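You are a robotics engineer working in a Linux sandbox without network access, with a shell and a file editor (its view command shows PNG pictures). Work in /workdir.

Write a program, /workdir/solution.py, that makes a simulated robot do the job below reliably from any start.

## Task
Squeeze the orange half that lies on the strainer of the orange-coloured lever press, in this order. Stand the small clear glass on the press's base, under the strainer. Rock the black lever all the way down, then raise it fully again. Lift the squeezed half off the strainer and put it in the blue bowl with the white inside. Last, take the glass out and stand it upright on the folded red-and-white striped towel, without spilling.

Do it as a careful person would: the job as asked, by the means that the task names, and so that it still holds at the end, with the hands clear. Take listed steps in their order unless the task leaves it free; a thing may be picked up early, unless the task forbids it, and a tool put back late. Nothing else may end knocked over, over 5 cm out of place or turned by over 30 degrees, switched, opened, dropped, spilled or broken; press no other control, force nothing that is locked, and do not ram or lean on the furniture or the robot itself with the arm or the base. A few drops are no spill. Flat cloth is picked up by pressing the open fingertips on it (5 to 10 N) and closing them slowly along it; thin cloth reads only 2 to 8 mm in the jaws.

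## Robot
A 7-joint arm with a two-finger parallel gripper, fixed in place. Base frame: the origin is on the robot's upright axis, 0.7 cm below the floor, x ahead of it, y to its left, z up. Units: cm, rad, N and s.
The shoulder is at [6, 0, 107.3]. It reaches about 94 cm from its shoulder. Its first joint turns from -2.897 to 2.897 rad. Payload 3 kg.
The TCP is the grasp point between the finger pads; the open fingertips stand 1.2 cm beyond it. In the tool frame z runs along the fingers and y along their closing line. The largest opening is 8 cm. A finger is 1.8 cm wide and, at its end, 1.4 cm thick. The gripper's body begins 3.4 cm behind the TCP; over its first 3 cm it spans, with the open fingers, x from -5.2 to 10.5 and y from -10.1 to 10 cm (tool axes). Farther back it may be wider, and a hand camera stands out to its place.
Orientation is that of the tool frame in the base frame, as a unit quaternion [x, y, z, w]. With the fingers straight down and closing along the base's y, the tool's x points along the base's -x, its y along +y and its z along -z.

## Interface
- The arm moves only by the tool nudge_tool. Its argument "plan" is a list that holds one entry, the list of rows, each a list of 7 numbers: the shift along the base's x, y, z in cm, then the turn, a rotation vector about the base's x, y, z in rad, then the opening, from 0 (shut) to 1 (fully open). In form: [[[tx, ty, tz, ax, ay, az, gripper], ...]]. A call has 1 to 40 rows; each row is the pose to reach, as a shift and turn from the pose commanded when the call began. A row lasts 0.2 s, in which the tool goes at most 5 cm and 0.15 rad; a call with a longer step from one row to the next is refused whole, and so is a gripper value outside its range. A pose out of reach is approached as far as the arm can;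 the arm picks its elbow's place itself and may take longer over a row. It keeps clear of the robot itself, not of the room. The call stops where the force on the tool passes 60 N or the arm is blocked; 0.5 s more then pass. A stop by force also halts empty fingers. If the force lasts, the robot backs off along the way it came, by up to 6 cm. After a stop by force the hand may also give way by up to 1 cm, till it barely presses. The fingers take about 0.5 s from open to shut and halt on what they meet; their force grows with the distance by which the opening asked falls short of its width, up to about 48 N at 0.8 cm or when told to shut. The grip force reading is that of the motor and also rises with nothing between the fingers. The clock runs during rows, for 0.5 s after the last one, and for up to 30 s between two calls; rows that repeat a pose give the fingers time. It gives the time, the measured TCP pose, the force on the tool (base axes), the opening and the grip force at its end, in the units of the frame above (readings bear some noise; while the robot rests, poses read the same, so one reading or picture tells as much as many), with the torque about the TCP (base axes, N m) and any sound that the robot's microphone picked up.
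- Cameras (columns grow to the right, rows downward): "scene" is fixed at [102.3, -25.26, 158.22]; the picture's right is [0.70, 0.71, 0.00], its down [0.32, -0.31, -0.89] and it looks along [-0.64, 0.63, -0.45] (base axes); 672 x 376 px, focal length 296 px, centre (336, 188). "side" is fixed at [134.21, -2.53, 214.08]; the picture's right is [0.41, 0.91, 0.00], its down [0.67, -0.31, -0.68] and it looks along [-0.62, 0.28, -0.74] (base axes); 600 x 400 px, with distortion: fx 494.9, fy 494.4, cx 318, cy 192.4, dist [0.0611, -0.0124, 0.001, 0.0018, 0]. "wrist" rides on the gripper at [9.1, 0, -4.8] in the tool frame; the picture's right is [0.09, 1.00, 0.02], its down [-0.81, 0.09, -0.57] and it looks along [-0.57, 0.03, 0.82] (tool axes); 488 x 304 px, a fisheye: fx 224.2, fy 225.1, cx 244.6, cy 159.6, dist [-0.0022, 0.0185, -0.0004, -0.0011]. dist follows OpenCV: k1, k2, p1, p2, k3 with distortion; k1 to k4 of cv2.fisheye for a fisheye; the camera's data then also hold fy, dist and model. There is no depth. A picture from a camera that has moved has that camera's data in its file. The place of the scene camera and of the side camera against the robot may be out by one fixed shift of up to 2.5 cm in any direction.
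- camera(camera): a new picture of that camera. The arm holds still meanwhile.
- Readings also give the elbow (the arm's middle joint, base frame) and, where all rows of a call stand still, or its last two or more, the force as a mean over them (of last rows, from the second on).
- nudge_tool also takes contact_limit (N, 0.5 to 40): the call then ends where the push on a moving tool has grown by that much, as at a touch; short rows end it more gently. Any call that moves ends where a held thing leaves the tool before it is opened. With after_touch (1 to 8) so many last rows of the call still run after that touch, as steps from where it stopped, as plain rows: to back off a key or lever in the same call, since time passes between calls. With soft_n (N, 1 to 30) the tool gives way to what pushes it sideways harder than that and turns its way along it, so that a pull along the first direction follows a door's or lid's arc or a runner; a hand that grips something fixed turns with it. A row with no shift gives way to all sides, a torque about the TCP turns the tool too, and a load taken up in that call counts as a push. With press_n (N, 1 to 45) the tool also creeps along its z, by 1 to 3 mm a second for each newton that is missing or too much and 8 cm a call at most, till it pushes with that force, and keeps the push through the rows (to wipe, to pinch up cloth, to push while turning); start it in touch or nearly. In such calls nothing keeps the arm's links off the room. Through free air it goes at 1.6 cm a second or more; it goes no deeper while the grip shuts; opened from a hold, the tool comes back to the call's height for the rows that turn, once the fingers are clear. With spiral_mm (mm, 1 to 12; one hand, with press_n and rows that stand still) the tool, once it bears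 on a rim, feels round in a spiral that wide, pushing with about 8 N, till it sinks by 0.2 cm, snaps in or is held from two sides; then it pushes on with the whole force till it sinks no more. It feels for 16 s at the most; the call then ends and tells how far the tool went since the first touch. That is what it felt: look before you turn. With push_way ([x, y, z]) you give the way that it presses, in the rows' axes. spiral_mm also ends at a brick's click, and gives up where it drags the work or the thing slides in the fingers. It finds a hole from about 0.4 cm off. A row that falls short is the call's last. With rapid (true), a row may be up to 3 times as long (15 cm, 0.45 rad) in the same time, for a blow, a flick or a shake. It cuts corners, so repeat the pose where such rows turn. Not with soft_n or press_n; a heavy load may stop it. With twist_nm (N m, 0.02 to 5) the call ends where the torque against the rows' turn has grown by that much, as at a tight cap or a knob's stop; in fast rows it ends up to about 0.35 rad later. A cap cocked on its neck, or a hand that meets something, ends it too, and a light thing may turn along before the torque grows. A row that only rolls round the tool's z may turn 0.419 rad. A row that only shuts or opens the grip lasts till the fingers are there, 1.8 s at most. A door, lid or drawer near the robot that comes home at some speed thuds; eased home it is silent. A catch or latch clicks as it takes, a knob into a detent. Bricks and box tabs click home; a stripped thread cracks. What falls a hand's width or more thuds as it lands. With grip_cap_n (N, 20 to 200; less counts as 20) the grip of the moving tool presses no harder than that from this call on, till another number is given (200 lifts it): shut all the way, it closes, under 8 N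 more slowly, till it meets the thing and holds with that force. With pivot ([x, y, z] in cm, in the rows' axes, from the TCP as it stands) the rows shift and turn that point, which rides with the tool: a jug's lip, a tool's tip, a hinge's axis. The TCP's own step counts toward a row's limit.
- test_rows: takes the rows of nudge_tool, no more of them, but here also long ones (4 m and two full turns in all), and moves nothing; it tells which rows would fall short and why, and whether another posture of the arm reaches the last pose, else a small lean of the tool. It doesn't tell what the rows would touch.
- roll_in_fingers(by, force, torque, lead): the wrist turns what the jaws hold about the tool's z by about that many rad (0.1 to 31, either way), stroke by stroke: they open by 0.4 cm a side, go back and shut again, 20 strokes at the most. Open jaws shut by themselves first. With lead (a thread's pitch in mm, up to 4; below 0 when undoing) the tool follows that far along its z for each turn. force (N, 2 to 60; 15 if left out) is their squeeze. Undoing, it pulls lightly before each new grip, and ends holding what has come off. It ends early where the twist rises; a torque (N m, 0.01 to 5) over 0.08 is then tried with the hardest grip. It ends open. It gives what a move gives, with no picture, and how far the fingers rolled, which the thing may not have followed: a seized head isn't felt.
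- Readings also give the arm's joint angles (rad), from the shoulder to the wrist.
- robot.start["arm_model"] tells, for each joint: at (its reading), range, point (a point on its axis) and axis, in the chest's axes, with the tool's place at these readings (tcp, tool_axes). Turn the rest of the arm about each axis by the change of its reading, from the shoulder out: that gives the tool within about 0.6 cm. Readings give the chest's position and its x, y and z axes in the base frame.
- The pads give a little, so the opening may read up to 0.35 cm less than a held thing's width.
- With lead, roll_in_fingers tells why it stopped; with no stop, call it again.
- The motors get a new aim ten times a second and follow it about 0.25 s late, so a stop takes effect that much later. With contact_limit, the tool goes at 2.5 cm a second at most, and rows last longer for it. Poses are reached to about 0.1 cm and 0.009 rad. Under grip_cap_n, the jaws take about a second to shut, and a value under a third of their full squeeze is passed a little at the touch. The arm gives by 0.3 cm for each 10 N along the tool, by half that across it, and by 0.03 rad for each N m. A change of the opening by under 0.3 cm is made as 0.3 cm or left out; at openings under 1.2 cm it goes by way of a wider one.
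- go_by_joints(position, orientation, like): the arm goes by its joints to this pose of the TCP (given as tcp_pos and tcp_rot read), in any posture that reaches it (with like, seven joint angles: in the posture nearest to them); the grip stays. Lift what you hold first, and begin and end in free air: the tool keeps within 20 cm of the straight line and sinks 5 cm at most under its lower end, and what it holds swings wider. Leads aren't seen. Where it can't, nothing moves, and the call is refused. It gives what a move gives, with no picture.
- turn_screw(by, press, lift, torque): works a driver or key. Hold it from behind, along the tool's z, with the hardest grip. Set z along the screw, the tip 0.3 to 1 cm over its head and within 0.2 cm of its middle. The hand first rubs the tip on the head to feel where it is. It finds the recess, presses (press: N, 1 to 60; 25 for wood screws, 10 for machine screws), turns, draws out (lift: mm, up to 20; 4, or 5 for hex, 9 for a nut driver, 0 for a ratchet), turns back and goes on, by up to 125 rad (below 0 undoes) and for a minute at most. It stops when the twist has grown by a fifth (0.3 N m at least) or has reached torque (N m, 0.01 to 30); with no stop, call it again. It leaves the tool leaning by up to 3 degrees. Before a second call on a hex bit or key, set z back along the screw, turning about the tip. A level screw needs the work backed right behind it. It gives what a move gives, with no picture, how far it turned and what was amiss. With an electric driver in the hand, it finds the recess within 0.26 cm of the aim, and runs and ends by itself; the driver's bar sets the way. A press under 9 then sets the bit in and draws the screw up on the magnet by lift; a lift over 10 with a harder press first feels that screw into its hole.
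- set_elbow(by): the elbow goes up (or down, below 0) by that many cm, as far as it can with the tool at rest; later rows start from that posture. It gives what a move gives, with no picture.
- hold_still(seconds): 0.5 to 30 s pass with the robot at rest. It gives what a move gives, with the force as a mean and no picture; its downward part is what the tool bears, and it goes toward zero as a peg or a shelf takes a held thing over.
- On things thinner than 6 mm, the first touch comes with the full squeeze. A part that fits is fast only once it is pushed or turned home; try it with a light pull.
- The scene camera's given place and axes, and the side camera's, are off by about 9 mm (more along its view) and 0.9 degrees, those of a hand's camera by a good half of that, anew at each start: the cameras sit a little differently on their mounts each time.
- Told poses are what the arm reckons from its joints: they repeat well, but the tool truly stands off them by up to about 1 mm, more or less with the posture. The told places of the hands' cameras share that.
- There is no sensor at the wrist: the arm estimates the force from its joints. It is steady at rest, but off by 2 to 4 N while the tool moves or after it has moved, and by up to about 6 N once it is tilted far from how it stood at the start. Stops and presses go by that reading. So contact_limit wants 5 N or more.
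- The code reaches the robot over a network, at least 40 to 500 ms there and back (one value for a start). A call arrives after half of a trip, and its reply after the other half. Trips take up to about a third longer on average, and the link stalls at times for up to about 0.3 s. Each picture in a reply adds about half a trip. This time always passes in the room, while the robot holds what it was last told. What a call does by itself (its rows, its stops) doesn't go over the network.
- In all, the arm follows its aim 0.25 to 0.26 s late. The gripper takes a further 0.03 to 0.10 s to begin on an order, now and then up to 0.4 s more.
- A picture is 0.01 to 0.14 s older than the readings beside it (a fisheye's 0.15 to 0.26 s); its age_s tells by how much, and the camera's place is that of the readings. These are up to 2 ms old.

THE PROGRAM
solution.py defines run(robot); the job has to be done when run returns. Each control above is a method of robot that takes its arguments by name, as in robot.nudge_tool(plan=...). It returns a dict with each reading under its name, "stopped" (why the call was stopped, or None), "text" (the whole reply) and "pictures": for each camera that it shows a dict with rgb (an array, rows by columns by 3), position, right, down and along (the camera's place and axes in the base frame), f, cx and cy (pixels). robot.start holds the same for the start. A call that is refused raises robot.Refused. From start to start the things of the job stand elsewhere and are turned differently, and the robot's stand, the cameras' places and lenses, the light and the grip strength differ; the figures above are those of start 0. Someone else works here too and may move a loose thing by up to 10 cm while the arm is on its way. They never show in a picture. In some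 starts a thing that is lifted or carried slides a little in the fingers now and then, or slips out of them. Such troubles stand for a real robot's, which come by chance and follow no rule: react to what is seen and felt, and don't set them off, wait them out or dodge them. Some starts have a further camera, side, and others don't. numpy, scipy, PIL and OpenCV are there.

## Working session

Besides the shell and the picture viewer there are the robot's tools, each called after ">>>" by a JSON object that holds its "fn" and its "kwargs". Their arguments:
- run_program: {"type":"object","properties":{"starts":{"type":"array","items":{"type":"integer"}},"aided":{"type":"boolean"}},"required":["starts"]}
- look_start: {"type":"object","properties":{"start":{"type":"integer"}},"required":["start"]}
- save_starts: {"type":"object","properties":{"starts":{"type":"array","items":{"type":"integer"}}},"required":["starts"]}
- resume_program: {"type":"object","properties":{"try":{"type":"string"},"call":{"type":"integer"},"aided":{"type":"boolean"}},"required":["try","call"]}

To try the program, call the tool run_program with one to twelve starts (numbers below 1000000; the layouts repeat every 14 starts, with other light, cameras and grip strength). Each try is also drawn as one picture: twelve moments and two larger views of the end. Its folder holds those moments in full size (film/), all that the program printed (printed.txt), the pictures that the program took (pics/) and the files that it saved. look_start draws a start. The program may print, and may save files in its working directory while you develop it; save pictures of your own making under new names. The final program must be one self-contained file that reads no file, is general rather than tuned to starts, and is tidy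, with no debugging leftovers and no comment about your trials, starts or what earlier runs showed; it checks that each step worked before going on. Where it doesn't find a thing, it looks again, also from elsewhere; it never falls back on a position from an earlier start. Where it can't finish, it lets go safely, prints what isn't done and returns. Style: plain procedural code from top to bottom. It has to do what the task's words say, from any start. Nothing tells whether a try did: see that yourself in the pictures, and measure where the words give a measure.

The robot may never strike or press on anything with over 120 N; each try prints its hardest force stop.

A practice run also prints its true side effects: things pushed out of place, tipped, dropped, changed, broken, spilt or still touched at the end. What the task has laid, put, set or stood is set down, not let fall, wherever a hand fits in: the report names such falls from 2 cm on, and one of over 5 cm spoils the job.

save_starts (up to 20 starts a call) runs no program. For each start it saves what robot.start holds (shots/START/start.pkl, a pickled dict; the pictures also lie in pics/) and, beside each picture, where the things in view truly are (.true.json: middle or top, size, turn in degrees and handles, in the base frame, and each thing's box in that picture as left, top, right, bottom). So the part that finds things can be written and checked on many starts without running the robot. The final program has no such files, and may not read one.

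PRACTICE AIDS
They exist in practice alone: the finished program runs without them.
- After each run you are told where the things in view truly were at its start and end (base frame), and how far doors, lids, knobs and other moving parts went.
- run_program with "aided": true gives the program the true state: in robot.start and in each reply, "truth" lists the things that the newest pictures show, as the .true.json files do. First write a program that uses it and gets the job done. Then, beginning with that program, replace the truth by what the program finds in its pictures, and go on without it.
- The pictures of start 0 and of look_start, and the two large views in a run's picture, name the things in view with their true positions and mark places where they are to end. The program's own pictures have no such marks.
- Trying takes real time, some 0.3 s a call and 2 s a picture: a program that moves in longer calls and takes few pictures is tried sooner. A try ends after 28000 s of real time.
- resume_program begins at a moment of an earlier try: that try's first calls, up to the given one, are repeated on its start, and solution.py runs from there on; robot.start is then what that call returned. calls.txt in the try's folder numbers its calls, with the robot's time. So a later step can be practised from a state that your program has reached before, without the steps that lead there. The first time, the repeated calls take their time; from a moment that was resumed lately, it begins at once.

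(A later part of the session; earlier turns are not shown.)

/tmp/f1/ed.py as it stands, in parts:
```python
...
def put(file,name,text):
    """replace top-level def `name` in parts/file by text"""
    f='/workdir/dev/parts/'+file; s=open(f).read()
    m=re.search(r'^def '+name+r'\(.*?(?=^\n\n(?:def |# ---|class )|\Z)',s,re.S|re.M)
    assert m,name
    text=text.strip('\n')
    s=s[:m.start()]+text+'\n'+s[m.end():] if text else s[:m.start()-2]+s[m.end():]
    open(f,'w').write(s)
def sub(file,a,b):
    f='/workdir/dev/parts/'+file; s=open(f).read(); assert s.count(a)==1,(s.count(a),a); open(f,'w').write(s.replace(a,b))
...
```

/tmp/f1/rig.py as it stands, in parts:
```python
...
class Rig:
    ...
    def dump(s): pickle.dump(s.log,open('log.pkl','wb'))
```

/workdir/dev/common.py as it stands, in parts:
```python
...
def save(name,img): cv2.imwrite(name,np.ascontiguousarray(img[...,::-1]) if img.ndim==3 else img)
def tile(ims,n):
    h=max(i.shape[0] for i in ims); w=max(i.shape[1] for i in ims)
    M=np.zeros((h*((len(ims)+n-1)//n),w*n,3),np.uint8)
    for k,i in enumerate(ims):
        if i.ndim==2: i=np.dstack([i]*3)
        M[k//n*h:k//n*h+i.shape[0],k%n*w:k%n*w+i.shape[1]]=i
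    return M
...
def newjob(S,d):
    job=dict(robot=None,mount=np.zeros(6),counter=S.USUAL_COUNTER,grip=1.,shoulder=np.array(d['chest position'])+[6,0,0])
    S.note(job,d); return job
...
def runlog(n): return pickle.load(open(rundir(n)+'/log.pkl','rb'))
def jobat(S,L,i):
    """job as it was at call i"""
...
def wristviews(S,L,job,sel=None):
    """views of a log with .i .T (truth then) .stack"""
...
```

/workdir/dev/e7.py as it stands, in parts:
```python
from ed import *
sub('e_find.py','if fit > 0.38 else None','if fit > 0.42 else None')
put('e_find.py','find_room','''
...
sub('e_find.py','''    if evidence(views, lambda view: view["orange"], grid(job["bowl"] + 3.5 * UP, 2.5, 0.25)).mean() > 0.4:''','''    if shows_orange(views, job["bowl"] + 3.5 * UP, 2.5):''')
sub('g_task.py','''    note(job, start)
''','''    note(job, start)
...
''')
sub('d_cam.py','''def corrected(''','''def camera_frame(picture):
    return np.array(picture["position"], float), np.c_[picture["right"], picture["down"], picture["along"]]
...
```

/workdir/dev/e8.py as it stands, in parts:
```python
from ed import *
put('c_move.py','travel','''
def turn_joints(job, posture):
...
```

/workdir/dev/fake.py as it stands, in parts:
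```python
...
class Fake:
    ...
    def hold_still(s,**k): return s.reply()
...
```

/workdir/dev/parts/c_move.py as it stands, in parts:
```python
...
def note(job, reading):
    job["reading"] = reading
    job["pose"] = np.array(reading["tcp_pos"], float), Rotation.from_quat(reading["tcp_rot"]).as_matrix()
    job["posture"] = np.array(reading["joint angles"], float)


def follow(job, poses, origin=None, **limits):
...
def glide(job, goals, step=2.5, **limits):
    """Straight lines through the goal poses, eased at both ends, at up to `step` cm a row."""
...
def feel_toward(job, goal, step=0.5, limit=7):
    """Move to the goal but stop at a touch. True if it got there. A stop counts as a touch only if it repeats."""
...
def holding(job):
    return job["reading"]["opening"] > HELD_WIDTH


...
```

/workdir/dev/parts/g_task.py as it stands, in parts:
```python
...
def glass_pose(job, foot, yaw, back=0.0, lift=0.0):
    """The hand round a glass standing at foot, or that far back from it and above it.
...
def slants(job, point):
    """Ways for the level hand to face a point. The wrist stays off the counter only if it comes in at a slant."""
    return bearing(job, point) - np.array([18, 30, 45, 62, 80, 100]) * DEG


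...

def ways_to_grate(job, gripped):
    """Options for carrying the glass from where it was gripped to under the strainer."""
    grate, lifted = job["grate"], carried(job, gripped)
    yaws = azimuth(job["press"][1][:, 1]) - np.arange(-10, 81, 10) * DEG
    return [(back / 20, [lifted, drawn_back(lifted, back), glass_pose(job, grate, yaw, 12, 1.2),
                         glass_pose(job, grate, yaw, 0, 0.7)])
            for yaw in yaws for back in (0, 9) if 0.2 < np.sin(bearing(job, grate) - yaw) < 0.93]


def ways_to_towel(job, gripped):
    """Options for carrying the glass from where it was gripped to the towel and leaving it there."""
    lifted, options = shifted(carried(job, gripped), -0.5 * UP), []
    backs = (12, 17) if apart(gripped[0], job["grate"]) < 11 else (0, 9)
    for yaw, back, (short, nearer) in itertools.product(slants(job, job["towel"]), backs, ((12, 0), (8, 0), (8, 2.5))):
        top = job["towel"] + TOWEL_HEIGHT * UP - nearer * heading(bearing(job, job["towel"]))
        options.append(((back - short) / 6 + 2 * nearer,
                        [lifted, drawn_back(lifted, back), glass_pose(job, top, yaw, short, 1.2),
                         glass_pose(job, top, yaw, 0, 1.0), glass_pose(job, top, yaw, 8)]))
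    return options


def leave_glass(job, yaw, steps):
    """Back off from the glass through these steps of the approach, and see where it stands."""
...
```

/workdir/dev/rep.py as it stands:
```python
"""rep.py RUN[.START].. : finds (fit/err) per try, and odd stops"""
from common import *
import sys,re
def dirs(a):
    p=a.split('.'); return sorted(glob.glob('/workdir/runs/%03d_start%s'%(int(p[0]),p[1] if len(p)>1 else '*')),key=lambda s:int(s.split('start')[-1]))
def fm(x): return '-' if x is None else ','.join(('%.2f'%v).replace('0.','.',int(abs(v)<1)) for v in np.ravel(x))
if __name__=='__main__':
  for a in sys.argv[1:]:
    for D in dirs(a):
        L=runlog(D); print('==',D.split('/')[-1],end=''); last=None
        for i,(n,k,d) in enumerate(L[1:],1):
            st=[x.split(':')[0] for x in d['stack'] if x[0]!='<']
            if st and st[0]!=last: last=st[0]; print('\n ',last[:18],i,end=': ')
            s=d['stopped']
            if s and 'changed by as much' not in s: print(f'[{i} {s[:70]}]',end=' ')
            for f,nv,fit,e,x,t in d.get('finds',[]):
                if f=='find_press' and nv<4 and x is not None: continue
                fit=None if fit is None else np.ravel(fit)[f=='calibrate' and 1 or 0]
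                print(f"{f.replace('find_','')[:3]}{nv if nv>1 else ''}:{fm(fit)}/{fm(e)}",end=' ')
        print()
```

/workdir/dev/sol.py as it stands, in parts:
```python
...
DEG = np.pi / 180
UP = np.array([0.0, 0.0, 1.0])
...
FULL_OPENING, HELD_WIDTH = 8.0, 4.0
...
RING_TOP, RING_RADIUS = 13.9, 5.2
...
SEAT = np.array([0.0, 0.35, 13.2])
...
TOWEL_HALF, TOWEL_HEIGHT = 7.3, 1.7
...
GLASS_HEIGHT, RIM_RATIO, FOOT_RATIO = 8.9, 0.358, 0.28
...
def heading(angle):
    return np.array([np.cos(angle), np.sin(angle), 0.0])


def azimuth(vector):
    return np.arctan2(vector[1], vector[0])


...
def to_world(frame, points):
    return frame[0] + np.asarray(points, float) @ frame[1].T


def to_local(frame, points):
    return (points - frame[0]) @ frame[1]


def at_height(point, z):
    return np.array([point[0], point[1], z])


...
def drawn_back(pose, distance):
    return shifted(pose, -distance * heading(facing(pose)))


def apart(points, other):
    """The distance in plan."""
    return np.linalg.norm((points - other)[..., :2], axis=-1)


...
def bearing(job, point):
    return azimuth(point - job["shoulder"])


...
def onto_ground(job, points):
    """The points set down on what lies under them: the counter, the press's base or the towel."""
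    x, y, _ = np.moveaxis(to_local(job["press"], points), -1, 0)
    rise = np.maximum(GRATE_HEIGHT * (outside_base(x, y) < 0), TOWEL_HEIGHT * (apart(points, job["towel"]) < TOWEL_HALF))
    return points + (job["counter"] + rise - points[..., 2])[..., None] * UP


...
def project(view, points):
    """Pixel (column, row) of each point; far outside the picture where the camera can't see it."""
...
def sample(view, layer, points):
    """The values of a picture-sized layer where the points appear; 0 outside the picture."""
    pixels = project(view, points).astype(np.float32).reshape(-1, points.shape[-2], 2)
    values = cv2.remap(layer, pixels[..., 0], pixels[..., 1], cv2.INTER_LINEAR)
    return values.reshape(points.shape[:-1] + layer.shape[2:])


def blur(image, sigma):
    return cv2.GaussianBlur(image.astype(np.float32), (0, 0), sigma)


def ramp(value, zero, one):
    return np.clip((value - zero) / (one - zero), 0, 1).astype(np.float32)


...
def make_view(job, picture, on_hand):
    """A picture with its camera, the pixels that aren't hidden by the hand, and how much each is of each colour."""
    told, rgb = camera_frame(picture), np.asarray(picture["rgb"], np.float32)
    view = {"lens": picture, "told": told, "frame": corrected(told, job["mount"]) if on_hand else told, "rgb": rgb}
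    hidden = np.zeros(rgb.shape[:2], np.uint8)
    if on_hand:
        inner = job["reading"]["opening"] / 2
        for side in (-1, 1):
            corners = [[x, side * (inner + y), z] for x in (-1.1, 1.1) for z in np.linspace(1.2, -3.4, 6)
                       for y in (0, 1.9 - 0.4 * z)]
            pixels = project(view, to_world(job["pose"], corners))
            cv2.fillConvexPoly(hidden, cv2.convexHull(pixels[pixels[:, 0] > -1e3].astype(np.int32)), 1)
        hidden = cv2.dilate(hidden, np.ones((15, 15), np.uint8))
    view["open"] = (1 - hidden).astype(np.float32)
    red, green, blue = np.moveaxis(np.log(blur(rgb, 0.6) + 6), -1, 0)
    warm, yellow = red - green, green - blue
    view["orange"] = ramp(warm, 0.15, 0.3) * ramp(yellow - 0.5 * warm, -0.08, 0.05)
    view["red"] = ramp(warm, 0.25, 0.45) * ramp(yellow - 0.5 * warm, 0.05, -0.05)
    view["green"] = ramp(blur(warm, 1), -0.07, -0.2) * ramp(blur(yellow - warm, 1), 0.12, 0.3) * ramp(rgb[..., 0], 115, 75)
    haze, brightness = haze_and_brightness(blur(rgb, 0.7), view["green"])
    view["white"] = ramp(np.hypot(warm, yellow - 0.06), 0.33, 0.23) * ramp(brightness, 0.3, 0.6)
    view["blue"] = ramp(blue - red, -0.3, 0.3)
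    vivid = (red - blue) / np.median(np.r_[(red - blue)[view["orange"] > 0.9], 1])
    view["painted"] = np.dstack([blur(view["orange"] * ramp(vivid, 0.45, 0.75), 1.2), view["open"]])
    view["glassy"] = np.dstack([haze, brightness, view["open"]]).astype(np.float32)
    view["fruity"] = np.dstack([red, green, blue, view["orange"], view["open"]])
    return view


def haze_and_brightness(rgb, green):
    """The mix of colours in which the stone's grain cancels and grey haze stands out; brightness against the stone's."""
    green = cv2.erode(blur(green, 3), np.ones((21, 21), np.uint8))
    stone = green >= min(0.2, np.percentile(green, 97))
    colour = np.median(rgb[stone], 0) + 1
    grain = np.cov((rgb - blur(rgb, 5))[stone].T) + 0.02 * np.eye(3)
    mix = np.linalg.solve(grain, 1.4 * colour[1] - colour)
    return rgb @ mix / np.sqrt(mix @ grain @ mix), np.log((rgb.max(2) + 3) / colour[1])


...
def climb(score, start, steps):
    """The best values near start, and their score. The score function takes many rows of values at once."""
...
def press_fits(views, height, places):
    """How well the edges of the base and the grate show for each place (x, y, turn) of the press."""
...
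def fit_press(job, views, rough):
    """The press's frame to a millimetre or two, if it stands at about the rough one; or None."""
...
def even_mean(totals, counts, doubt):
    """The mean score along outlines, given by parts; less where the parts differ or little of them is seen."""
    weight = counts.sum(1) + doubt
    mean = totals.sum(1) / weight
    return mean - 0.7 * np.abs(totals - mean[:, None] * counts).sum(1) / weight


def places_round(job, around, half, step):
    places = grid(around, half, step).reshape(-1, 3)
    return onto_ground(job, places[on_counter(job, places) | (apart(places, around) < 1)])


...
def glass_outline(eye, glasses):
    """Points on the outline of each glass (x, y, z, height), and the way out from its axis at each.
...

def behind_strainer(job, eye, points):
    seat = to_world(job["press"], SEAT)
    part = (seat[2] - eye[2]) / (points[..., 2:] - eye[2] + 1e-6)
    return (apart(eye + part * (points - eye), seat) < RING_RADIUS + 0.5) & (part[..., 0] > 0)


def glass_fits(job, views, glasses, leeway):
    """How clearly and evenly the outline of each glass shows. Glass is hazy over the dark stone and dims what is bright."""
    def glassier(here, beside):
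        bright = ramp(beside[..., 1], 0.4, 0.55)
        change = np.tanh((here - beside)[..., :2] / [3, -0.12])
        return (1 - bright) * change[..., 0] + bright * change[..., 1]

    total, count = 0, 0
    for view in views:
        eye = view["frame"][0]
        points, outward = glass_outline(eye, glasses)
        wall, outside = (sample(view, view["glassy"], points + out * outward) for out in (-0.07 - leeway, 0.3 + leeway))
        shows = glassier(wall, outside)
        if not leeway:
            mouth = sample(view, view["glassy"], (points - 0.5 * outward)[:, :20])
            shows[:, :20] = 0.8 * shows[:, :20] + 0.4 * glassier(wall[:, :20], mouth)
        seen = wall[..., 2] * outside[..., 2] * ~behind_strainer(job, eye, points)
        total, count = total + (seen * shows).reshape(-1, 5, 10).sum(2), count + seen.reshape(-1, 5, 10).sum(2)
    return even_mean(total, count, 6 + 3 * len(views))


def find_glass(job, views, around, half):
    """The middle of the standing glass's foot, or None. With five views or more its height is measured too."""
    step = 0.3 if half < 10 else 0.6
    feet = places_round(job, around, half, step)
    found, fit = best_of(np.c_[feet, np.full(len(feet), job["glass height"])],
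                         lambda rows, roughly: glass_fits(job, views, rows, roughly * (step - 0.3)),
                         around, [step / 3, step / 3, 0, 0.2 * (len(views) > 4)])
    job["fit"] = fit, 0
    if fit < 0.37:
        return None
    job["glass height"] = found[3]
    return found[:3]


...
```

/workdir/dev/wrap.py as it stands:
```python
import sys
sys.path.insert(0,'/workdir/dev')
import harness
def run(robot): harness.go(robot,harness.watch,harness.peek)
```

>>> {"fn": "resume_program", "kwargs": {"try": "018_start26", "call": 56, "aided": true}}

```text
start 26: the program ran to its end; ended at 149 s after 18 calls; force stops 0; side effects: citrus press is still touched; picture: runs/019_start26/film.png
truly, at the start (base frame, cm): juice glass middle [-1.0, 45.0, 95.3], turned -75.0 degrees; citrus press stand top [27.1, 55.6, 92.7], turned 7.0 degrees; citrus press lever middle [27.0, 56.7, 123.5], turned to -62.0 degrees (shut -62.0, open 0.0); orange half middle [27.1, 55.9, 107.7], turned 97.0 degrees; cereal bowl middle [48.6, 56.2, 93.7], turned -84.0 degrees; folded tea towel middle [7.8, 73.3, 91.6], turned -153.0 degrees
truly, at the end (base frame, cm): juice glass middle [14.4, 50.3, 95.3], turned 3.0 degrees; citrus press stand top [25.1, 55.6, 92.8], turned 7.0 degrees; citrus press lever middle [25.2, 56.7, 123.5], turned to -62.0 degrees (shut -62.0, open 0.0); orange half middle [25.1, 55.9, 107.8], turned 97.0 degrees; cereal bowl middle [48.6, 56.2, 93.7], turned -84.0 degrees; folded tea towel middle [7.8, 73.3, 91.6], turned -153.0 degrees; citrus press middle [25.8, 49.9, 102.2], turned 7.0 degrees; flatware drawer middle [35.3, 47.5, 73.5], slid to 0.0 (shut 0.0, open 44.0)
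truly, parts that move: citrus press lever turns from -62 (shut) to 0 (open) degrees: -62 at the start, -62 to -62 on the way, -62 at the end; flatware drawer slides from 0 (shut) to 440 (open) mm: 0 at the start, 0 to 0 on the way, 0 at the end; outlet reset button slides from 0 (shut) to 2 (open) mm: -0 at the start, -0 to -0 on the way, -0 at the end; outlet test button slides from 0 (shut) to 2 (open) mm: -0 at the start, -0 to -0 on the way, -0 at the end
 t 126.7 [-11.77  -6.31   9.6 ] o 0.0 47.0 F [-4. -1.  1.] 
 t 128.6 [-9.37 -6.3   9.58] o 0.0 47.1 F [-5. -1.  4.] 
    juice glass [-11.17  -6.7    2.5 ] tool [-7.28 -0.49 -0.54] tilt 0
 t 131.0 [-6.96 -6.27  9.59] o 0.0 46.8 F [-3. -1.  2.] 
    juice glass [-11.32  -3.76   2.5 ] tool [-7.45 -4.26 -1.41] tilt 0
 t 133.5 [-4.52 -6.32  9.62] o 0.0 47.1 F [-4. -3.  3.] 
    juice glass [-11.32  -3.76   2.5 ] tool [-7.84 -5.46 -3.5 ] tilt 0
 t 136.0 [-2.17 -6.36  9.65] o 0.0 46.6 F [-4. -1.  1.] 
    juice glass [-11.32  -3.76   2.5 ] tool [-8.23 -6.58 -5.53] tilt 0
 t 138.6 [ 0.23 -6.35  9.58] o 0.0 47.4 F [-4. -0. -0.] 
    juice glass [-11.32  -3.76   2.5 ] tool [-8.51 -7.71 -7.65] tilt 0
 t 141.1 [ 2.59 -6.3   9.6 ] o 0.0 47.3 F [-5. -3.  2.] 
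    juice glass [-11.32  -3.76   2.5 ] tool [-8.9  -8.79 -9.68] tilt 0
 t 143.7 [ 4.65 -6.31  9.42] o 0.0 47.4 F [-11.  -3.  -1.] 
    juice glass [-11.32  -3.76   2.5 ] tool [ -8.81 -10.1  -11.39] tilt 0
 t 146.1 [ 5.06 -6.41 10.5 ] o 0.0 46.8 F [ -3.  -3. -41.] 
 t 148.0 [ 2.69 -6.4  10.38] o 0.0 47.6 F [ -2.   0. -44.] 
    juice glass [-13.23  -3.73   2.5 ] tool [ -8.41 -10.63 -11.8 ] tilt 0
```

>>> {"fn": "resume_program", "kwargs": {"try": "018_start26", "call": 54, "aided": true}}

```text
start 26: the program ran to its end; ended at 160 s after 30 calls; force stops 0; side effects: juice glass is still touched; picture: runs/020_start26/film.png
truly, at the start (base frame, cm): juice glass middle [-1.0, 45.0, 95.3], turned -75.0 degrees; citrus press stand top [27.1, 55.6, 92.7], turned 7.0 degrees; citrus press lever middle [27.0, 56.7, 123.5], turned to -62.0 degrees (shut -62.0, open 0.0); orange half middle [27.1, 55.9, 107.7], turned 97.0 degrees; cereal bowl middle [48.6, 56.2, 93.7], turned -84.0 degrees; folded tea towel middle [7.8, 73.3, 91.6], turned -153.0 degrees
truly, at the end (base frame, cm): juice glass middle [-1.4, 45.0, 97.3], turned -74.0 degrees; citrus press stand top [27.1, 55.6, 92.7], turned 7.0 degrees; citrus press lever middle [27.0, 56.7, 123.5], turned to -62.0 degrees (shut -62.0, open 0.0); orange half middle [27.1, 55.9, 107.7], turned 97.0 degrees; cereal bowl middle [48.6, 56.2, 93.7], turned -84.0 degrees; folded tea towel middle [7.8, 73.3, 91.6], turned -153.0 degrees; citrus press middle [27.8, 49.9, 102.2], turned 7.0 degrees
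truly, parts that move: citrus press lever turns from -62 (shut) to 0 (open) degrees: -62 at the start, -62 to -62 on the way, -62 at the end; flatware drawer slides from 0 (shut) to 440 (open) mm: 0 at the start, 0 to 0 on the way, 0 at the end; outlet reset button slides from 0 (shut) to 2 (open) mm: -0 at the start, -0 to -0 on the way, -0 at the end; outlet test button slides from 0 (shut) to 2 (open) mm: -0 at the start, -0 to -0 on the way, -0 at the end
 t 121.0 [-29.79  -7.1    6.4 ] o 6.12 62.9 F [-3. -1.  1.] 
 t 123.1 [-27.41  -7.08   6.42] o 6.12 63.1 F [-4. -1.  2.] 
    juice glass [-26.73  -7.17   3.7 ] tool [-2.56 -0.    1.14] tilt 0
 t 125.8 [-25.07  -7.09   6.45] o 6.12 63.0 F [-3. -0.  2.] 
    juice glass [-24.41  -7.14   3.7 ] tool [-2.6  -0.03  1.12] tilt 0
 t 128.4 [-22.66  -7.08   6.46] o 6.12 63.7 F [-4.  0. -1.] 
    juice glass [-22.    -7.23   3.7 ] tool [-2.61  0.06  1.13] tilt 0
 t 131.0 [-20.25  -7.06   6.39] o 6.12 62.7 F [-3.  0.  0.] 
    juice glass [-19.57  -7.11   3.7 ] tool [-2.53 -0.04  1.13] tilt 0
 t 133.5 [-17.81  -7.09   6.42] o 6.12 63.1 F [-2. -1.  1.] 
    juice glass [-17.17  -7.19   3.7 ] tool [-2.57  0.02  1.1 ] tilt 0
 t 136.0 [-15.43  -7.15   6.41] o 6.32 62.8 F [-3. -0.  3.] 
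    juice glass [-15.16  -7.23   2.5 ] tool [-3.8   0.04  0.94] tilt 0
 t 138.8 [-13.03  -7.13   6.45] o 6.32 62.6 F [-3.  0.  1.] 
    juice glass [-12.74  -7.21   2.5 ] tool [-3.84  0.04  0.97] tilt 0
 t 141.2 [-13.05  -7.12   8.38] o 6.32 62.9 F [-3.  1. -0.] 
 t 143.1 [-15.47  -7.08   8.37] o 6.32 63.2 F [-4. -1. -0.] 
    juice glass [-15.24  -7.12   4.5 ] tool [-3.77  0.01  0.89] tilt 0
 t 145.6 [-17.86  -7.09   8.4 ] o 6.32 62.9 F [-1.  1. -0.] 
    juice glass [-17.56  -7.15   4.5 ] tool [-3.79  0.01  0.97] tilt 0
 t 148.2 [-20.18  -7.08   8.41] o 6.32 62.8 F [-2. -0.  1.] 
    juice glass [-19.87  -7.08   4.5 ] tool [-3.8  -0.05  0.98] tilt 0
 t 150.9 [-22.61  -7.12   8.43] o 6.32 63.3 F [-3. -0.  1.] 
    juice glass [-22.3   -7.19   4.5 ] tool [-3.82  0.02  0.98] tilt 0
 t 153.6 [-25.04  -7.04   8.37] o 6.32 62.9 F [-1. -1.  0.] 
    juice glass [-24.71  -7.11   4.5 ] tool [-3.75  0.02  1.  ] tilt 0
 t 156.2 [-27.47  -7.03   8.38] o 6.32 63.2 F [-3. -1.  1.] 
    juice glass [-27.13  -7.12   4.5 ] tool [-3.76  0.04  1.01] tilt 0
 t 158.8 [-29.8   -7.08   8.43] o 6.32 63.2 F [-1. -1.  0.] 
    juice glass [-29.55  -7.14   4.5 ] tool [-3.83  0.02  0.93] tilt 0
```

```bash
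cd /workdir/dev && cp wrap.py ../solution.py && export OMP_NUM_THREADS=1 OPENBLAS_NUM_THREADS=1 && cat > e10.py <<'EOF'
from ed import *
sub('c_move.py','''    job["posture"] = np.array(reading["joint angles"], float)
''','''    job["posture"] = np.array(reading["joint angles"], float)
    job["narrowest"] = min(reading["opening"], job["narrowest"] if job["held"] else FULL_OPENING)
''')
put('c_move.py','carry','''
def sag(job):
    """How far a held glass has slid down. It widens upward, so that spreads the fingers."""
    spread = job["reading"]["opening"] - job["narrowest"] if job["held"] == "glass" else 0
    return min(spread / (2 * (RIM_RATIO - FOOT_RATIO)), 1.5)


def carry(job, goals, step):
    """Glide with something in the hand. False if it has slipped out or slid down."""
    allowed = sag(job) + 0.4
    for goal in goals:
        if np.linalg.norm(goal[0] - job["pose"][0]) > 0.2 and not glide(job, [goal], step):
            note(job, job["robot"].hold_still(seconds=1))
            if holding(job):
                feel_toward(job, goal)
        if not holding(job) or sag(job) > allowed:
            return False
    return True
''')
put('g_task.py','carried','''
def carried(job, pose, clearance=1.4):
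    """This pose at the height at which the glass just clears the press's base and the towel."""
    return at_height(pose[0], glass_pose(job, job["grate"], 0, lift=clearance + sag(job))[0][2]), pose[1]
''')
put('g_task.py','ways_to_grate','''
def ways_to_grate(job, gripped):
    """Options for carrying the glass from where it was gripped to under the strainer."""
    grate, lifted = job["grate"], carried(job, gripped, 0.7 if under_strainer(job, gripped) else 1.4)
    yaws = azimuth(job["press"][1][:, 1]) - np.arange(-10, 81, 10) * DEG
    return [(back / 20, [lifted, drawn_back(lifted, back), carried(job, glass_pose(job, grate, yaw, 12)),
                         glass_pose(job, grate, yaw, 0, min(0.7 + sag(job), 1.2))])
            for yaw in yaws for back in (0, 9) if 0.2 < np.sin(bearing(job, grate) - yaw) < 0.93]
''')
put('g_task.py','ways_to_towel','''
def ways_to_towel(job, gripped):
    """Options for carrying the glass from where it was gripped to the towel and leaving it there."""
    clearance, backs = (0.7, (12, 17)) if under_strainer(job, gripped) else (1.4, (0, 9))
    lifted, options = carried(job, gripped, clearance), []
    for yaw, back, (short, nearer) in itertools.product(slants(job, job["towel"]), backs, ((12, 0), (8, 0), (8, 2.5))):
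        top = job["towel"] + TOWEL_HEIGHT * UP - nearer * heading(bearing(job, job["towel"]))
        standing = glass_pose(job, top, yaw)
        options.append(((back - short) / 6 + 2 * nearer,
                        [lifted, carried(job, drawn_back(lifted, back)), carried(job, drawn_back(standing, short)),
                         carried(job, standing, 0.7), drawn_back(standing, 8)]))
    return options
''')
sub('g_task.py','''def ways_to_grate(''','''def under_strainer(job, pose):
    return apart(pose[0], job["grate"]) < 10


def ways_to_grate(''')
EOF
python3 e10.py && ./build.sh && python3 show.py 18.35 109 125 | grep cam | cut -c1-100; python3 show.py 18.30 134 168 | grep cam | cut -c1-100
```

```text
114 stand_gla:1048>pick_up_g:1013 cam wrist  juice [0.  0.1 4.1]t0 orange[ 20.7 -21.3   0.3]t0
116 stand_gla:1048>pick_up_g:1013 cam wrist  juice [0.  0.1 4.1]t0 orange[ 20.7 -21.3   0.3]t0
118 stand_gla:1048>pick_up_g:1013 cam wrist  juice [0.  0.1 4.1]t0 orange[ 20.7 -21.3   0.3]t0
120 stand_gla:1048>pick_up_g:1013 cam wrist  juice [0.  0.1 4.1]t0 orange[ 20.7 -21.3   0.3]t0
122 stand_gla:1048>pick_up_g:1022 cam wrist  juice [0.  0.1 4.1]t0 orange[ 20.7 -21.3   0.3]t0
124 stand_gla:1048>pick_up_g:1022 cam wrist  juice [0.  0.1 4.1]t0 orange[ 20.7 -21.3   0.3]t0
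138 stand_gla:1055>leave_gla:995 cam wrist  juice [-40.2   1.8   3.8]t0 orange[20.8 -3.8  0.3]t0
140 stand_gla:1055>leave_gla:995 cam wrist  juice [-40.2   1.8   3.8]t0 orange[20.8 -3.8  0.3]t0
142 stand_gla:1055>leave_gla:995 cam wrist  juice [-40.2   1.8   3.8]t0 orange[20.8 -3.8  0.3]t0
147 stand_gla:1055>leave_gla:997 cam wrist  juice [-40.2   1.8   3.8]t0 orange[20.8 -3.8  0.3]t0
150 stand_gla:1055>leave_gla:997 cam wrist  juice [-40.2   1.8   3.8]t0 orange[20.8 -3.8  0.3]t0
155 stand_gla:1055>leave_gla:997 cam wrist  juice [-40.2   1.8   3.8]t0 orange[20.8 -3.8  0.3]t0
160 stand_gla:1055>leave_gla:997 cam wrist  juice [-40.2   1.8   3.8]t0 orange[20.8 -3.8  0.3]t0
164 stand_gla:1055>leave_gla:997 cam wrist  juice [-40.2   1.8   3.8]t0 orange[20.8 -3.8  0.3]t0
166  cam wrist  juice [-40.2   1.8   3.8]t0 orange[20.8 -3.8  0.3]t0
167  cam scene  juice [-40.2   1.8   3.8]t0 orange[20.8 -3.8  0.3]t0
```

```bash
cd /workdir/dev && export OMP_NUM_THREADS=1 OPENBLAS_NUM_THREADS=1 && sed -i "s/grip=1.,shoulder/grip=1.,held=None,shoulder/" common.py && cat > t40.py <<'EOF'
from common import *
import sol as S,sys
ims=[]
for a in sys.argv[1:]:
    r,c=a.split(':'); c=[int(x) for x in c.split(',')]; L=runlog(r); job=jobat(S,L,c[0])
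    for v in wristviews(S,L,job,lambda i,s:i in c):
        g=v['T']['juice glass']; H=g['size'][2]; foot=np.array(g['centre'])-H/2*S.UP; pts,_=S.glass_outline(v['frame'][0],np.r_[foot,H][None]); uv=S.project(v,pts[0]); m=(uv.min(0)+uv.max(0))/2; h=int(np.ptp(uv,axis=0).max()*1.35)
        im=cv2.resize(cv2.getRectSubPix(v['rgb'].astype(np.uint8),(h,h),tuple(map(float,m))),(240,240),interpolation=cv2.INTER_CUBIC)
        f=S.climb(lambda rows:S.glass_fits(job,[v],rows,0),np.r_[foot,H],[.1,.1,0,0])[1]
        cv2.putText(im,f"{r}:{v['i']} {f:.2f}",(3,14),0,.45,(255,255,0),1); ims.append(im)
save('z.png',tile(ims,6))
EOF
python3 show.py 18.30 7 38 | grep cam | cut -d' ' -f1 | tr '\n' ','; python3 t40.py 18.35:114,116,118,120 18.30:138,140,142,147,150,155 18.30:$(python3 show.py 18.30 7 38 | grep cam | cut -d' ' -f1 | tail -n 6| paste -sd,) 18.29:$(python3 show.py 18.29 6 35 | grep cam | cut -d' ' -f1 | tail -n 8| paste -sd,)
```

```text
9,12,15,18,21,24,28,34,37,
```

View /workdir/dev/z.png

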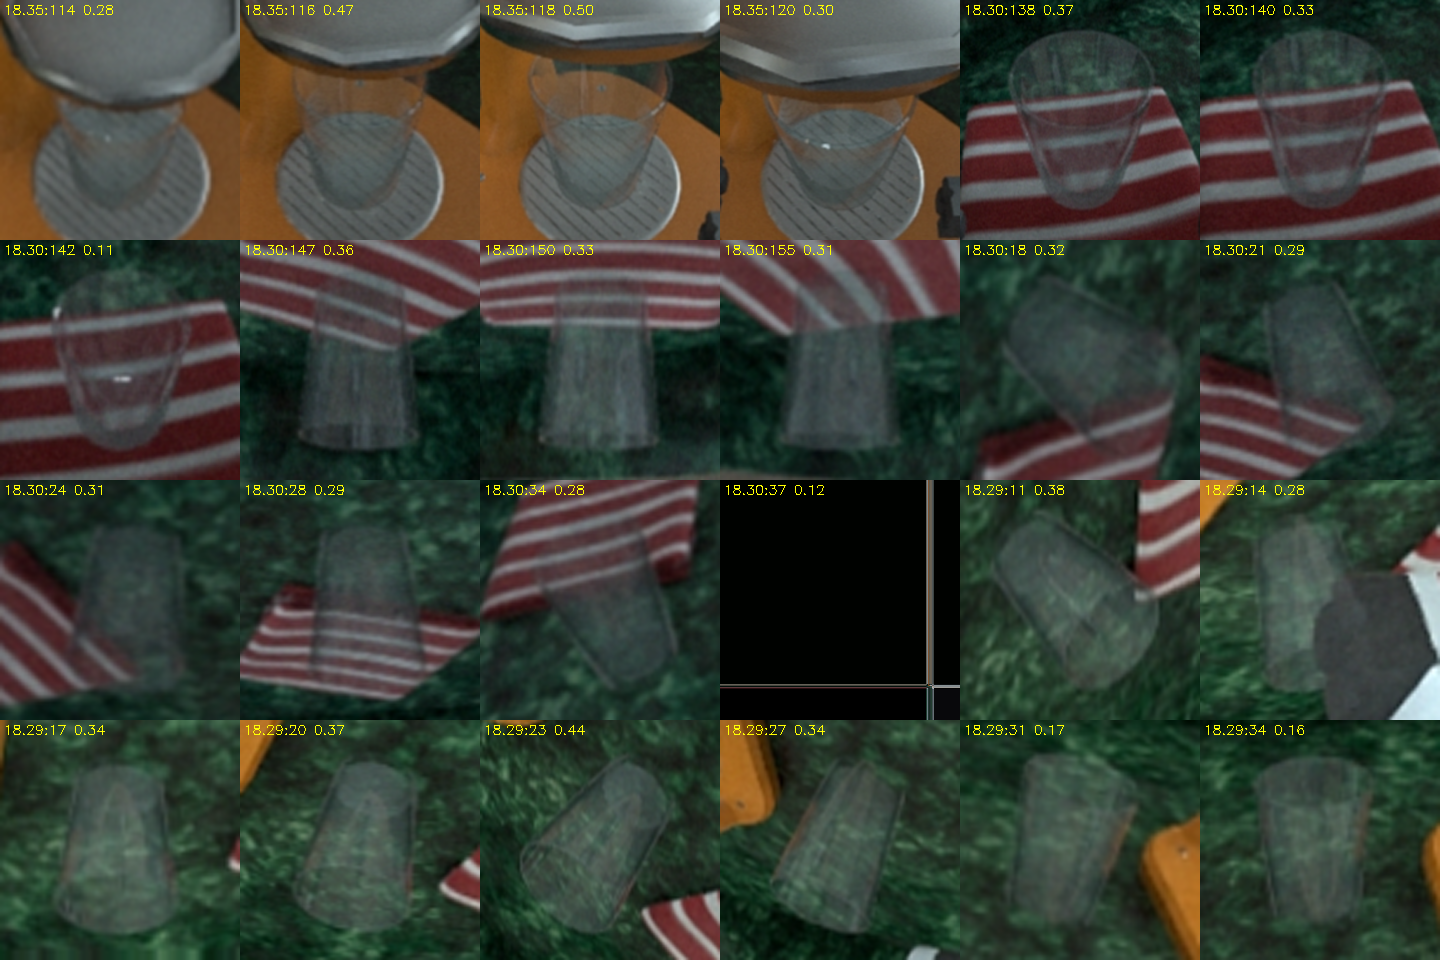

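```bash
cd /workdir/dev && export OMP_NUM_THREADS=1 OPENBLAS_NUM_THREADS=1 && cat > t41.py <<'EOF'
"""glass benchmark: t41.py module runs.. -> true fit, best false near (1.5-4.5 off), best false far (6-13 off)"""
from common import *
import sys,importlib
from rep import dirs
S=importlib.import_module(sys.argv[1]); rows=[]
for D in sum([dirs(a) for a in sys.argv[2:]],[]):
    L=runlog(D); ids=[i for i,x in enumerate(L) if i and x[2]['stack'] and x[2]['stack'][0].startswith('stand_glass')]
    if not ids: continue
    job=jobat(S,L,ids[0]); V=wristviews(S,L,job,lambda i,s:s!='' and (i>ids[0]-32)); G={}
    for v in V:
        s=v['stack']; two='2' if 'on_towel' in s else '1'
        if 'survey' in s: G.setdefault('survey',[]).append(v)
        elif 'search' in s or 'deliver' in s or 'stripes' in s: pass
        elif 'pick_up_glass' in s and 'leave' not in s:
            g=np.array(v['T']['juice glass']['centre']); d=S.apart(g,v['tcp'][0]); k=np.argmin(np.abs(np.array([12,10,6.5,4.2])+.5-d))
            if abs(S.to_local(v['tcp'],g)[1])<1: G['pick%s_%d'%(two,k)]=[v]
        elif 'leave' in s and 'pick_up' not in s: G['leave'+two]=(G.get('leave'+two,[])+[v])[-3:]
        elif 'strayed' in s: G['lever']=[v]
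    for k,W in G.items():
        g=W[-1]['T']['juice glass']; foot=S.onto_ground(job,np.array(g['centre'])); H=job['glass height']; sv=k=='survey'; step=.6 if sv else .45
        fit=lambda r:S.glass_fits(job,W,r,0)
        x,t=S.climb(fit,np.r_[foot,H],[.1,.1,0,0])
        feet=S.places_round(job,S.to_world(job['room'],[-60,30,0]) if sv else foot,70 if sv else 13,step); C=np.c_[feet,np.full(len(feet),H)]; d=S.apart(feet,foot)
        r=np.concatenate([S.glass_fits(job,W,c,step-.3) for c in np.array_split(C,1+len(C)//2000)]); F=[]
        for m in ((d>2)&(d<4.5),d>6):
            q=np.where(m,r,-1); b=-1
            for _ in range(4):
                s=C[q.argmax()]; b=max(b,S.climb(fit,s,[step/3,step/3,0,0])[1]); q[S.apart(C,s)<1.2]=-1
            F.append(b)
        rows.append((k,D.split('/')[-1],t,*F,S.apart(x,np.r_[foot,H])))
pickle.dump(rows,open('b_'+sys.argv[1]+'.pkl','wb'))
for k in sorted({r[0] for r in rows}):
    X=np.array([r[2:] for r in rows if r[0]==k]); print(f'{k:8s}',len(X),'true',np.sort(X[:,0])[:3],np.median(X[:,0]).round(2),'near',np.sort(X[:,1])[-2:],'far',np.sort(X[:,2])[-2:],'margin',np.sort(X[:,0]-X[:,1:3].max(1))[:2],'err',X[:,3].mean().round(2),X[:,3].max().round(2))
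EOF
python3 - <<'EOF'
s=open('sol.py').read()
s=s.replace('''view["glassy"] = np.dstack([haze, brightness, view["open"]])''','''soft = blur(rgb, 0.7)
    view["glassy"] = np.dstack([haze, np.log(soft.max(2) - 0.7 * soft.min(2) + 3), view["open"], brightness])''').replace("ramp(beside[..., 1], 0.4, 0.55)","ramp(beside[..., 3], 0.4, 0.55)").replace("[3, -0.12]","[3, -0.15]")
open('va.py','w').write(s)
EOF
time (python3 t41.py sol 17 18 > o1.txt 2>&1 & python3 t41.py va 17 18 > o2.txt 2>&1; wait); cat o1.txt; echo; cat o2.txt
```

```text
leave1   21 true [0.42 0.42 0.43] 0.51 near [0.34 0.36] far [0.44 0.5 ] margin [0.04 0.06] err 0.15 0.28
leave2   21 true [0.23 0.39 0.42] 0.5 near [0.26 0.26] far [0.38 0.39] margin [-0.05  0.08] err 0.21 0.31
lever    21 true [0.23 0.25 0.26] 0.34 near [0.3  0.31] far [0.31 0.34] margin [-0.02 -0.  ] err 0.25 0.5
pick1_0  21 true [0.43 0.51 0.52] 0.58 near [0.28 0.3 ] far [0.38 0.4 ] margin [0.18 0.2 ] err 0.11 0.28
pick1_1  21 true [0.39 0.49 0.5 ] 0.59 near [0.28 0.29] far [0.28 0.3 ] margin [0.18 0.25] err 0.13 0.28
pick1_2  21 true [0.38 0.49 0.53] 0.59 near [0.3  0.32] far [0.28 0.3 ] margin [0.15 0.2 ] err 0.12 0.23
pick1_3  21 true [0.46 0.49 0.53] 0.61 near [0.32 0.34] far [0.3  0.34] margin [0.16 0.18] err 0.14 0.25
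pick2_0  21 true [0.25 0.27 0.27] 0.39 near [0.37 0.45] far [0.42 0.46] margin [-0.15 -0.1 ] err 0.21 0.39
pick2_1  21 true [0.38 0.38 0.39] 0.46 near [0.34 0.37] far [0.46 0.47] margin [-0.01 -0.  ] err 0.16 0.4
pick2_2  21 true [0.41 0.46 0.46] 0.51 near [0.37 0.39] far [0.43 0.45] margin [0.04 0.04] err 0.14 0.33
pick2_3  21 true [0.28 0.35 0.37] 0.48 near [0.46 0.54] far [0.34 0.36] margin [-0.16 -0.05] err 0.14 0.34
survey   21 true [0.39 0.4  0.4 ] 0.6 near [0.23 0.31] far [0.25 0.26] margin [0.14 0.21] err 0.08 0.22

leave1   21 true [0.27 0.29 0.4 ] 0.5 near [0.39 0.39] far [0.44 0.48] margin [-0.03 -0.01] err 0.13 0.24
leave2   21 true [0.54 0.57 0.63] 0.67 near [0.26 0.28] far [0.37 0.38] margin [0.2  0.28] err 0.16 0.3
lever    21 true [0.33 0.39 0.4 ] 0.49 near [0.29 0.29] far [0.32 0.33] margin [0.12 0.13] err 0.24 0.38
pick1_0  21 true [0.42 0.52 0.54] 0.63 near [0.25 0.27] far [0.32 0.41] margin [0.2  0.21] err 0.11 0.28
pick1_1  21 true [0.37 0.47 0.51] 0.61 near [0.29 0.29] far [0.24 0.27] margin [0.15 0.24] err 0.13 0.25
pick1_2  21 true [0.35 0.51 0.52] 0.6 near [0.3 0.3] far [0.27 0.27] margin [0.13 0.28] err 0.12 0.25
pick1_3  21 true [0.45 0.49 0.51] 0.63 near [0.32 0.34] far [0.28 0.36] margin [0.15 0.21] err 0.14 0.29
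pick2_0  21 true [0.1  0.24 0.27] 0.32 near [0.41 0.41] far [0.42 0.45] margin [-0.18 -0.16] err 0.19 0.55
pick2_1  21 true [0.33 0.34 0.38] 0.46 near [0.38 0.43] far [0.46 0.46] margin [-0.05 -0.03] err 0.18 0.39
pick2_2  21 true [0.31 0.31 0.4 ] 0.52 near [0.39 0.4 ] far [0.42 0.44] margin [-0.09 -0.05] err 0.17 0.5
pick2_3  21 true [0.02 0.21 0.25] 0.43 near [0.6  0.63] far [0.31 0.33] margin [-0.38 -0.29] err 0.18 0.37
survey   21 true [0.4 0.4 0.4] 0.62 near [0.29 0.3 ] far [0.21 0.24] margin [0.16 0.21] err 0.08 0.21
real	2m57.616s
user	5m28.934s
sys	0m4.088s
```

```bash
cd /workdir/dev && export OMP_NUM_THREADS=1 OPENBLAS_NUM_THREADS=1 && python3 - <<'EOF'
s0=open('sol.py').read()
s0=s0.replace('''view["glassy"] = np.dstack([haze, brightness, view["open"]])''','''soft = blur(rgb, 0.7) + 3
    view["glassy"] = np.dstack([haze, brightness, view["open"], 1 - soft.min(2) / soft.max(2)])''')
old=s0[s0.index('        bright = ramp(beside'):s0.index('    total, count = 0, 0\n    for view in views:\n        eye')]
open('va.py','w').write(s0.replace(old,'''        bright = ramp(beside[..., 1], 0.4, 0.55)
        d = here - beside
        vivid = ramp(beside[..., 3], 0.3, 0.5)
        fade = -d[..., 1] - 1.5 * vivid * d[..., 3]
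        return (1 - bright) * np.tanh(d[..., 0] / 3) + bright * np.tanh(fade / 0.13) * ramp(np.abs(fade), 0.9, 0.55)

'''))
open('vb.py','w').write(s0.replace(old,'''        bright = ramp(beside[..., 1], 0.4, 0.55)
        d = here - beside
        vivid = ramp(np.minimum(here, beside)[..., 3], 0.15, 0.35)
        fade = -d[..., 1] - 1.5 * vivid * d[..., 3]
        return (1 - bright) * np.tanh(d[..., 0] / 3) + bright * np.tanh(fade / 0.12) * ramp(np.abs(d[..., 3]), 0.55, 0.35)

'''))
EOF
(python3 t41.py va 17 18 > o1.txt 2>&1 & python3 t41.py vb 17 18 > o2.txt 2>&1; wait); grep -v pick1 o1.txt; echo; grep -v pick1 o2.txt
```

```text
leave1   21 true [0.5 0.5 0.5] 0.55 near [0.37 0.41] far [0.29 0.4 ] margin [0.19 0.2 ] err 0.13 0.23
leave2   21 true [0.53 0.53 0.55] 0.6 near [0.34 0.35] far [0.42 0.43] margin [0.14 0.18] err 0.23 0.34
lever    21 true [0.29 0.33 0.36] 0.48 near [0.3 0.3] far [0.34 0.34] margin [-0.    0.04] err 0.27 0.51
pick2_0  21 true [0.29 0.3  0.31] 0.4 near [0.42 0.45] far [0.4  0.43] margin [-0.1 -0.1] err 0.2 0.39
pick2_1  21 true [0.46 0.46 0.48] 0.54 near [0.37 0.38] far [0.35 0.38] margin [0.15 0.15] err 0.11 0.25
pick2_2  21 true [0.42 0.44 0.5 ] 0.54 near [0.34 0.35] far [0.4  0.41] margin [0.12 0.12] err 0.12 0.25
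pick2_3  21 true [0.32 0.36 0.38] 0.47 near [0.39 0.41] far [0.31 0.36] margin [-0.05  0.05] err 0.13 0.32
survey   21 true [0.4  0.41 0.42] 0.6 near [0.25 0.3 ] far [0.25 0.27] margin [0.17 0.2 ] err 0.08 0.22

leave1   21 true [0.51 0.52 0.52] 0.57 near [0.4 0.4] far [0.41 0.47] margin [0.13 0.14] err 0.12 0.25
leave2   21 true [0.43 0.47 0.51] 0.59 near [0.23 0.24] far [0.38 0.39] margin [0.08 0.2 ] err 0.21 0.35
lever    21 true [0.33 0.36 0.39] 0.46 near [0.3 0.3] far [0.35 0.35] margin [0.04 0.1 ] err 0.29 0.51
pick2_0  21 true [0.29 0.32 0.32] 0.41 near [0.42 0.47] far [0.42 0.46] margin [-0.1 -0.1] err 0.21 0.41
pick2_1  21 true [0.45 0.47 0.48] 0.55 near [0.37 0.38] far [0.43 0.44] margin [0.1 0.1] err 0.12 0.36
pick2_2  21 true [0.46 0.5  0.51] 0.56 near [0.35 0.35] far [0.42 0.43] margin [0.08 0.12] err 0.12 0.35
pick2_3  21 true [0.29 0.36 0.39] 0.48 near [0.4  0.43] far [0.35 0.36] margin [-0.08  0.05] err 0.15 0.31
survey   21 true [0.4  0.41 0.41] 0.61 near [0.23 0.31] far [0.25 0.25] margin [0.16 0.21] err 0.08 0.22
```

```bash
cd /workdir/dev && export OMP_NUM_THREADS=1 OPENBLAS_NUM_THREADS=1 && cat > e11.py <<'EOF'
from ed import *
sub('d_cam.py','''    haze, brightness = haze_and_brightness(blur(rgb, 0.7), view["green"])
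''','''    soft = blur(rgb, 0.7) + 3
    haze, brightness = haze_and_brightness(soft, view["green"])
''')
sub('d_cam.py','''np.dstack([haze, brightness, view["open"]])''','''np.dstack([haze, brightness, 1 - soft.min(2) / soft.max(2), view["open"]])''')
sub('d_cam.py','''    colour = np.median(rgb[stone], 0) + 1
''','''    colour = np.median(rgb[stone], 0) - 2
''')
sub('d_cam.py','np.log((rgb.max(2) + 3) / colour[1])','np.log(rgb.max(2) / colour[1])')
put('e_find.py','glass_fits','''
def glassier(here, beside):
    """How much a spot looks like the one beside it seen through glass, which hazes the dark stone and fades what is bright."""
    haze, brightness, saturation, _ = np.moveaxis(here - beside, -1, 0)
    bright, coloured = ramp(beside[..., 1], 0.4, 0.55), ramp(beside[..., 2], 0.3, 0.5)
    fade = -brightness - 1.5 * coloured * saturation
    return (1 - bright) * np.tanh(haze / 3) + bright * np.tanh(fade / 0.13) * ramp(np.abs(fade), 0.9, 0.55)


def glass_fits(job, views, glasses, leeway):
    """How clearly and evenly the outline of each glass shows."""
    total, count = 0, 0
    for view in views:
        eye = view["frame"][0]
        points, outward = glass_outline(eye, glasses)
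        wall, outside = (sample(view, view["glassy"], points + out * outward) for out in (-0.07 - leeway, 0.3 + leeway))
        shows = glassier(wall, outside)
        if not leeway:
            mouth = sample(view, view["glassy"], (points - 0.5 * outward)[:, :20])
            shows[:, :20] = 0.8 * shows[:, :20] + 0.4 * glassier(wall[:, :20], mouth)
        seen = wall[..., 3] * outside[..., 3] * ~behind_strainer(job, eye, points)
        total, count = total + (seen * shows).reshape(-1, 5, 10).sum(2), count + seen.reshape(-1, 5, 10).sum(2)
    return even_mean(total, count, 6 + 3 * len(views))
''')
sub('e_find.py','    if fit < 0.37:','    if fit < 0.38 - 0.01 * len(views):')
EOF
python3 e11.py && ./build.sh && python3 - <<'EOF'
s0=open('sol.py').read()
old=s0[s0.index('def behind_strainer'):s0.index('def glassier')]
open('va.py','w').write(s0.replace(old,'''def behind_strainer(job, eye, points):
    seat = to_world(job["press"], SEAT)
    parts = [(seat[2] + rise - eye[2]) / (points[..., 2:] - eye[2] + 1e-6) for rise in (0.5, -1.0)]
    return np.any([(apart(eye + part * (points - eye), seat) < RING_RADIUS + 0.3) & (part[..., 0] > 0) for part in parts], 0)


'''))
EOF
cat > t42.py <<'EOF'
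from common import *
import sol as S
from rep import dirs
rng=np.random.default_rng(0); o=[]
for D in dirs('17')+dirs('18'):
    L=runlog(D); ids=[i for i,x in enumerate(L) if x[0]=='camera' and 'under_strainer' in ' '.join(x[2]['stack']) and 'stayed' in ' '.join(x[2]['stack'])]
    if not ids: continue
    job=jobat(S,L,ids[0]); V=wristviews(S,L,job,lambda i,s:i==ids[0]); P=job['press']; S.fit_press(job,V,P); t=job['fit']; F=[]
    for k in range(25):
        p=P[0]+rng.uniform(2,10)*S.heading(rng.uniform(0,7)); F.append(S.climb(lambda pl:S.press_fits(V,P[0][2],pl),[p[0],p[1],S.azimuth(P[1][:,0])],[.13,.13,.02])[1])
    o.append((t,max(F)))
print(np.array(o).T)
EOF
(python3 t41.py va 17 18 > o1.txt 2>&1 & python3 t42.py > o2.txt 2>&1; wait); cat o1.txt o2.txt
```

```text
leave1   21 true [0.45 0.48 0.48] 0.55 near [0.39 0.4 ] far [0.29 0.4 ] margin [0.13 0.16] err 0.12 0.27
leave2   21 true [0.53 0.53 0.55] 0.6 near [0.34 0.35] far [0.42 0.43] margin [0.14 0.18] err 0.23 0.34
lever    21 true [0.28 0.35 0.37] 0.49 near [0.35 0.37] far [0.33 0.33] margin [-0.01  0.04] err 0.3 0.51
pick1_0  21 true [0.43 0.52 0.53] 0.61 near [0.27 0.3 ] far [0.38 0.45] margin [0.14 0.2 ] err 0.11 0.28
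pick1_1  21 true [0.39 0.51 0.53] 0.59 near [0.26 0.29] far [0.29 0.32] margin [0.17 0.26] err 0.13 0.28
pick1_2  21 true [0.37 0.53 0.54] 0.59 near [0.29 0.32] far [0.29 0.3 ] margin [0.18 0.23] err 0.12 0.24
pick1_3  21 true [0.48 0.53 0.54] 0.62 near [0.32 0.35] far [0.29 0.33] margin [0.18 0.24] err 0.14 0.25
pick2_0  21 true [0.3  0.31 0.34] 0.45 near [0.45 0.45] far [0.4  0.43] margin [-0.08 -0.04] err 0.16 0.43
pick2_1  21 true [0.38 0.4  0.44] 0.48 near [0.37 0.4 ] far [0.35 0.38] margin [0.08 0.11] err 0.12 0.23
pick2_2  21 true [0.39 0.48 0.48] 0.53 near [0.33 0.36] far [0.4  0.41] margin [0.08 0.08] err 0.12 0.25
pick2_3  21 true [0.33 0.4  0.42] 0.48 near [0.38 0.4 ] far [0.31 0.36] margin [0.   0.04] err 0.12 0.3
survey   21 true [0.4  0.41 0.42] 0.6 near [0.25 0.3 ] far [0.25 0.27] margin [0.17 0.2 ] err 0.08 0.22
[[0.34 0.44 0.44 0.4  0.27 0.44 0.39 0.27 0.43 0.37 0.26 0.27 0.3  0.31 0.44 0.36 0.36 0.44 0.26 0.36 0.22]
 [0.09 0.16 0.16 0.08 0.1  0.14 0.14 0.07 0.14 0.12 0.06 0.1  0.1  0.07 0.09 0.09 0.14 0.11 0.08 0.1  0.08]]
```

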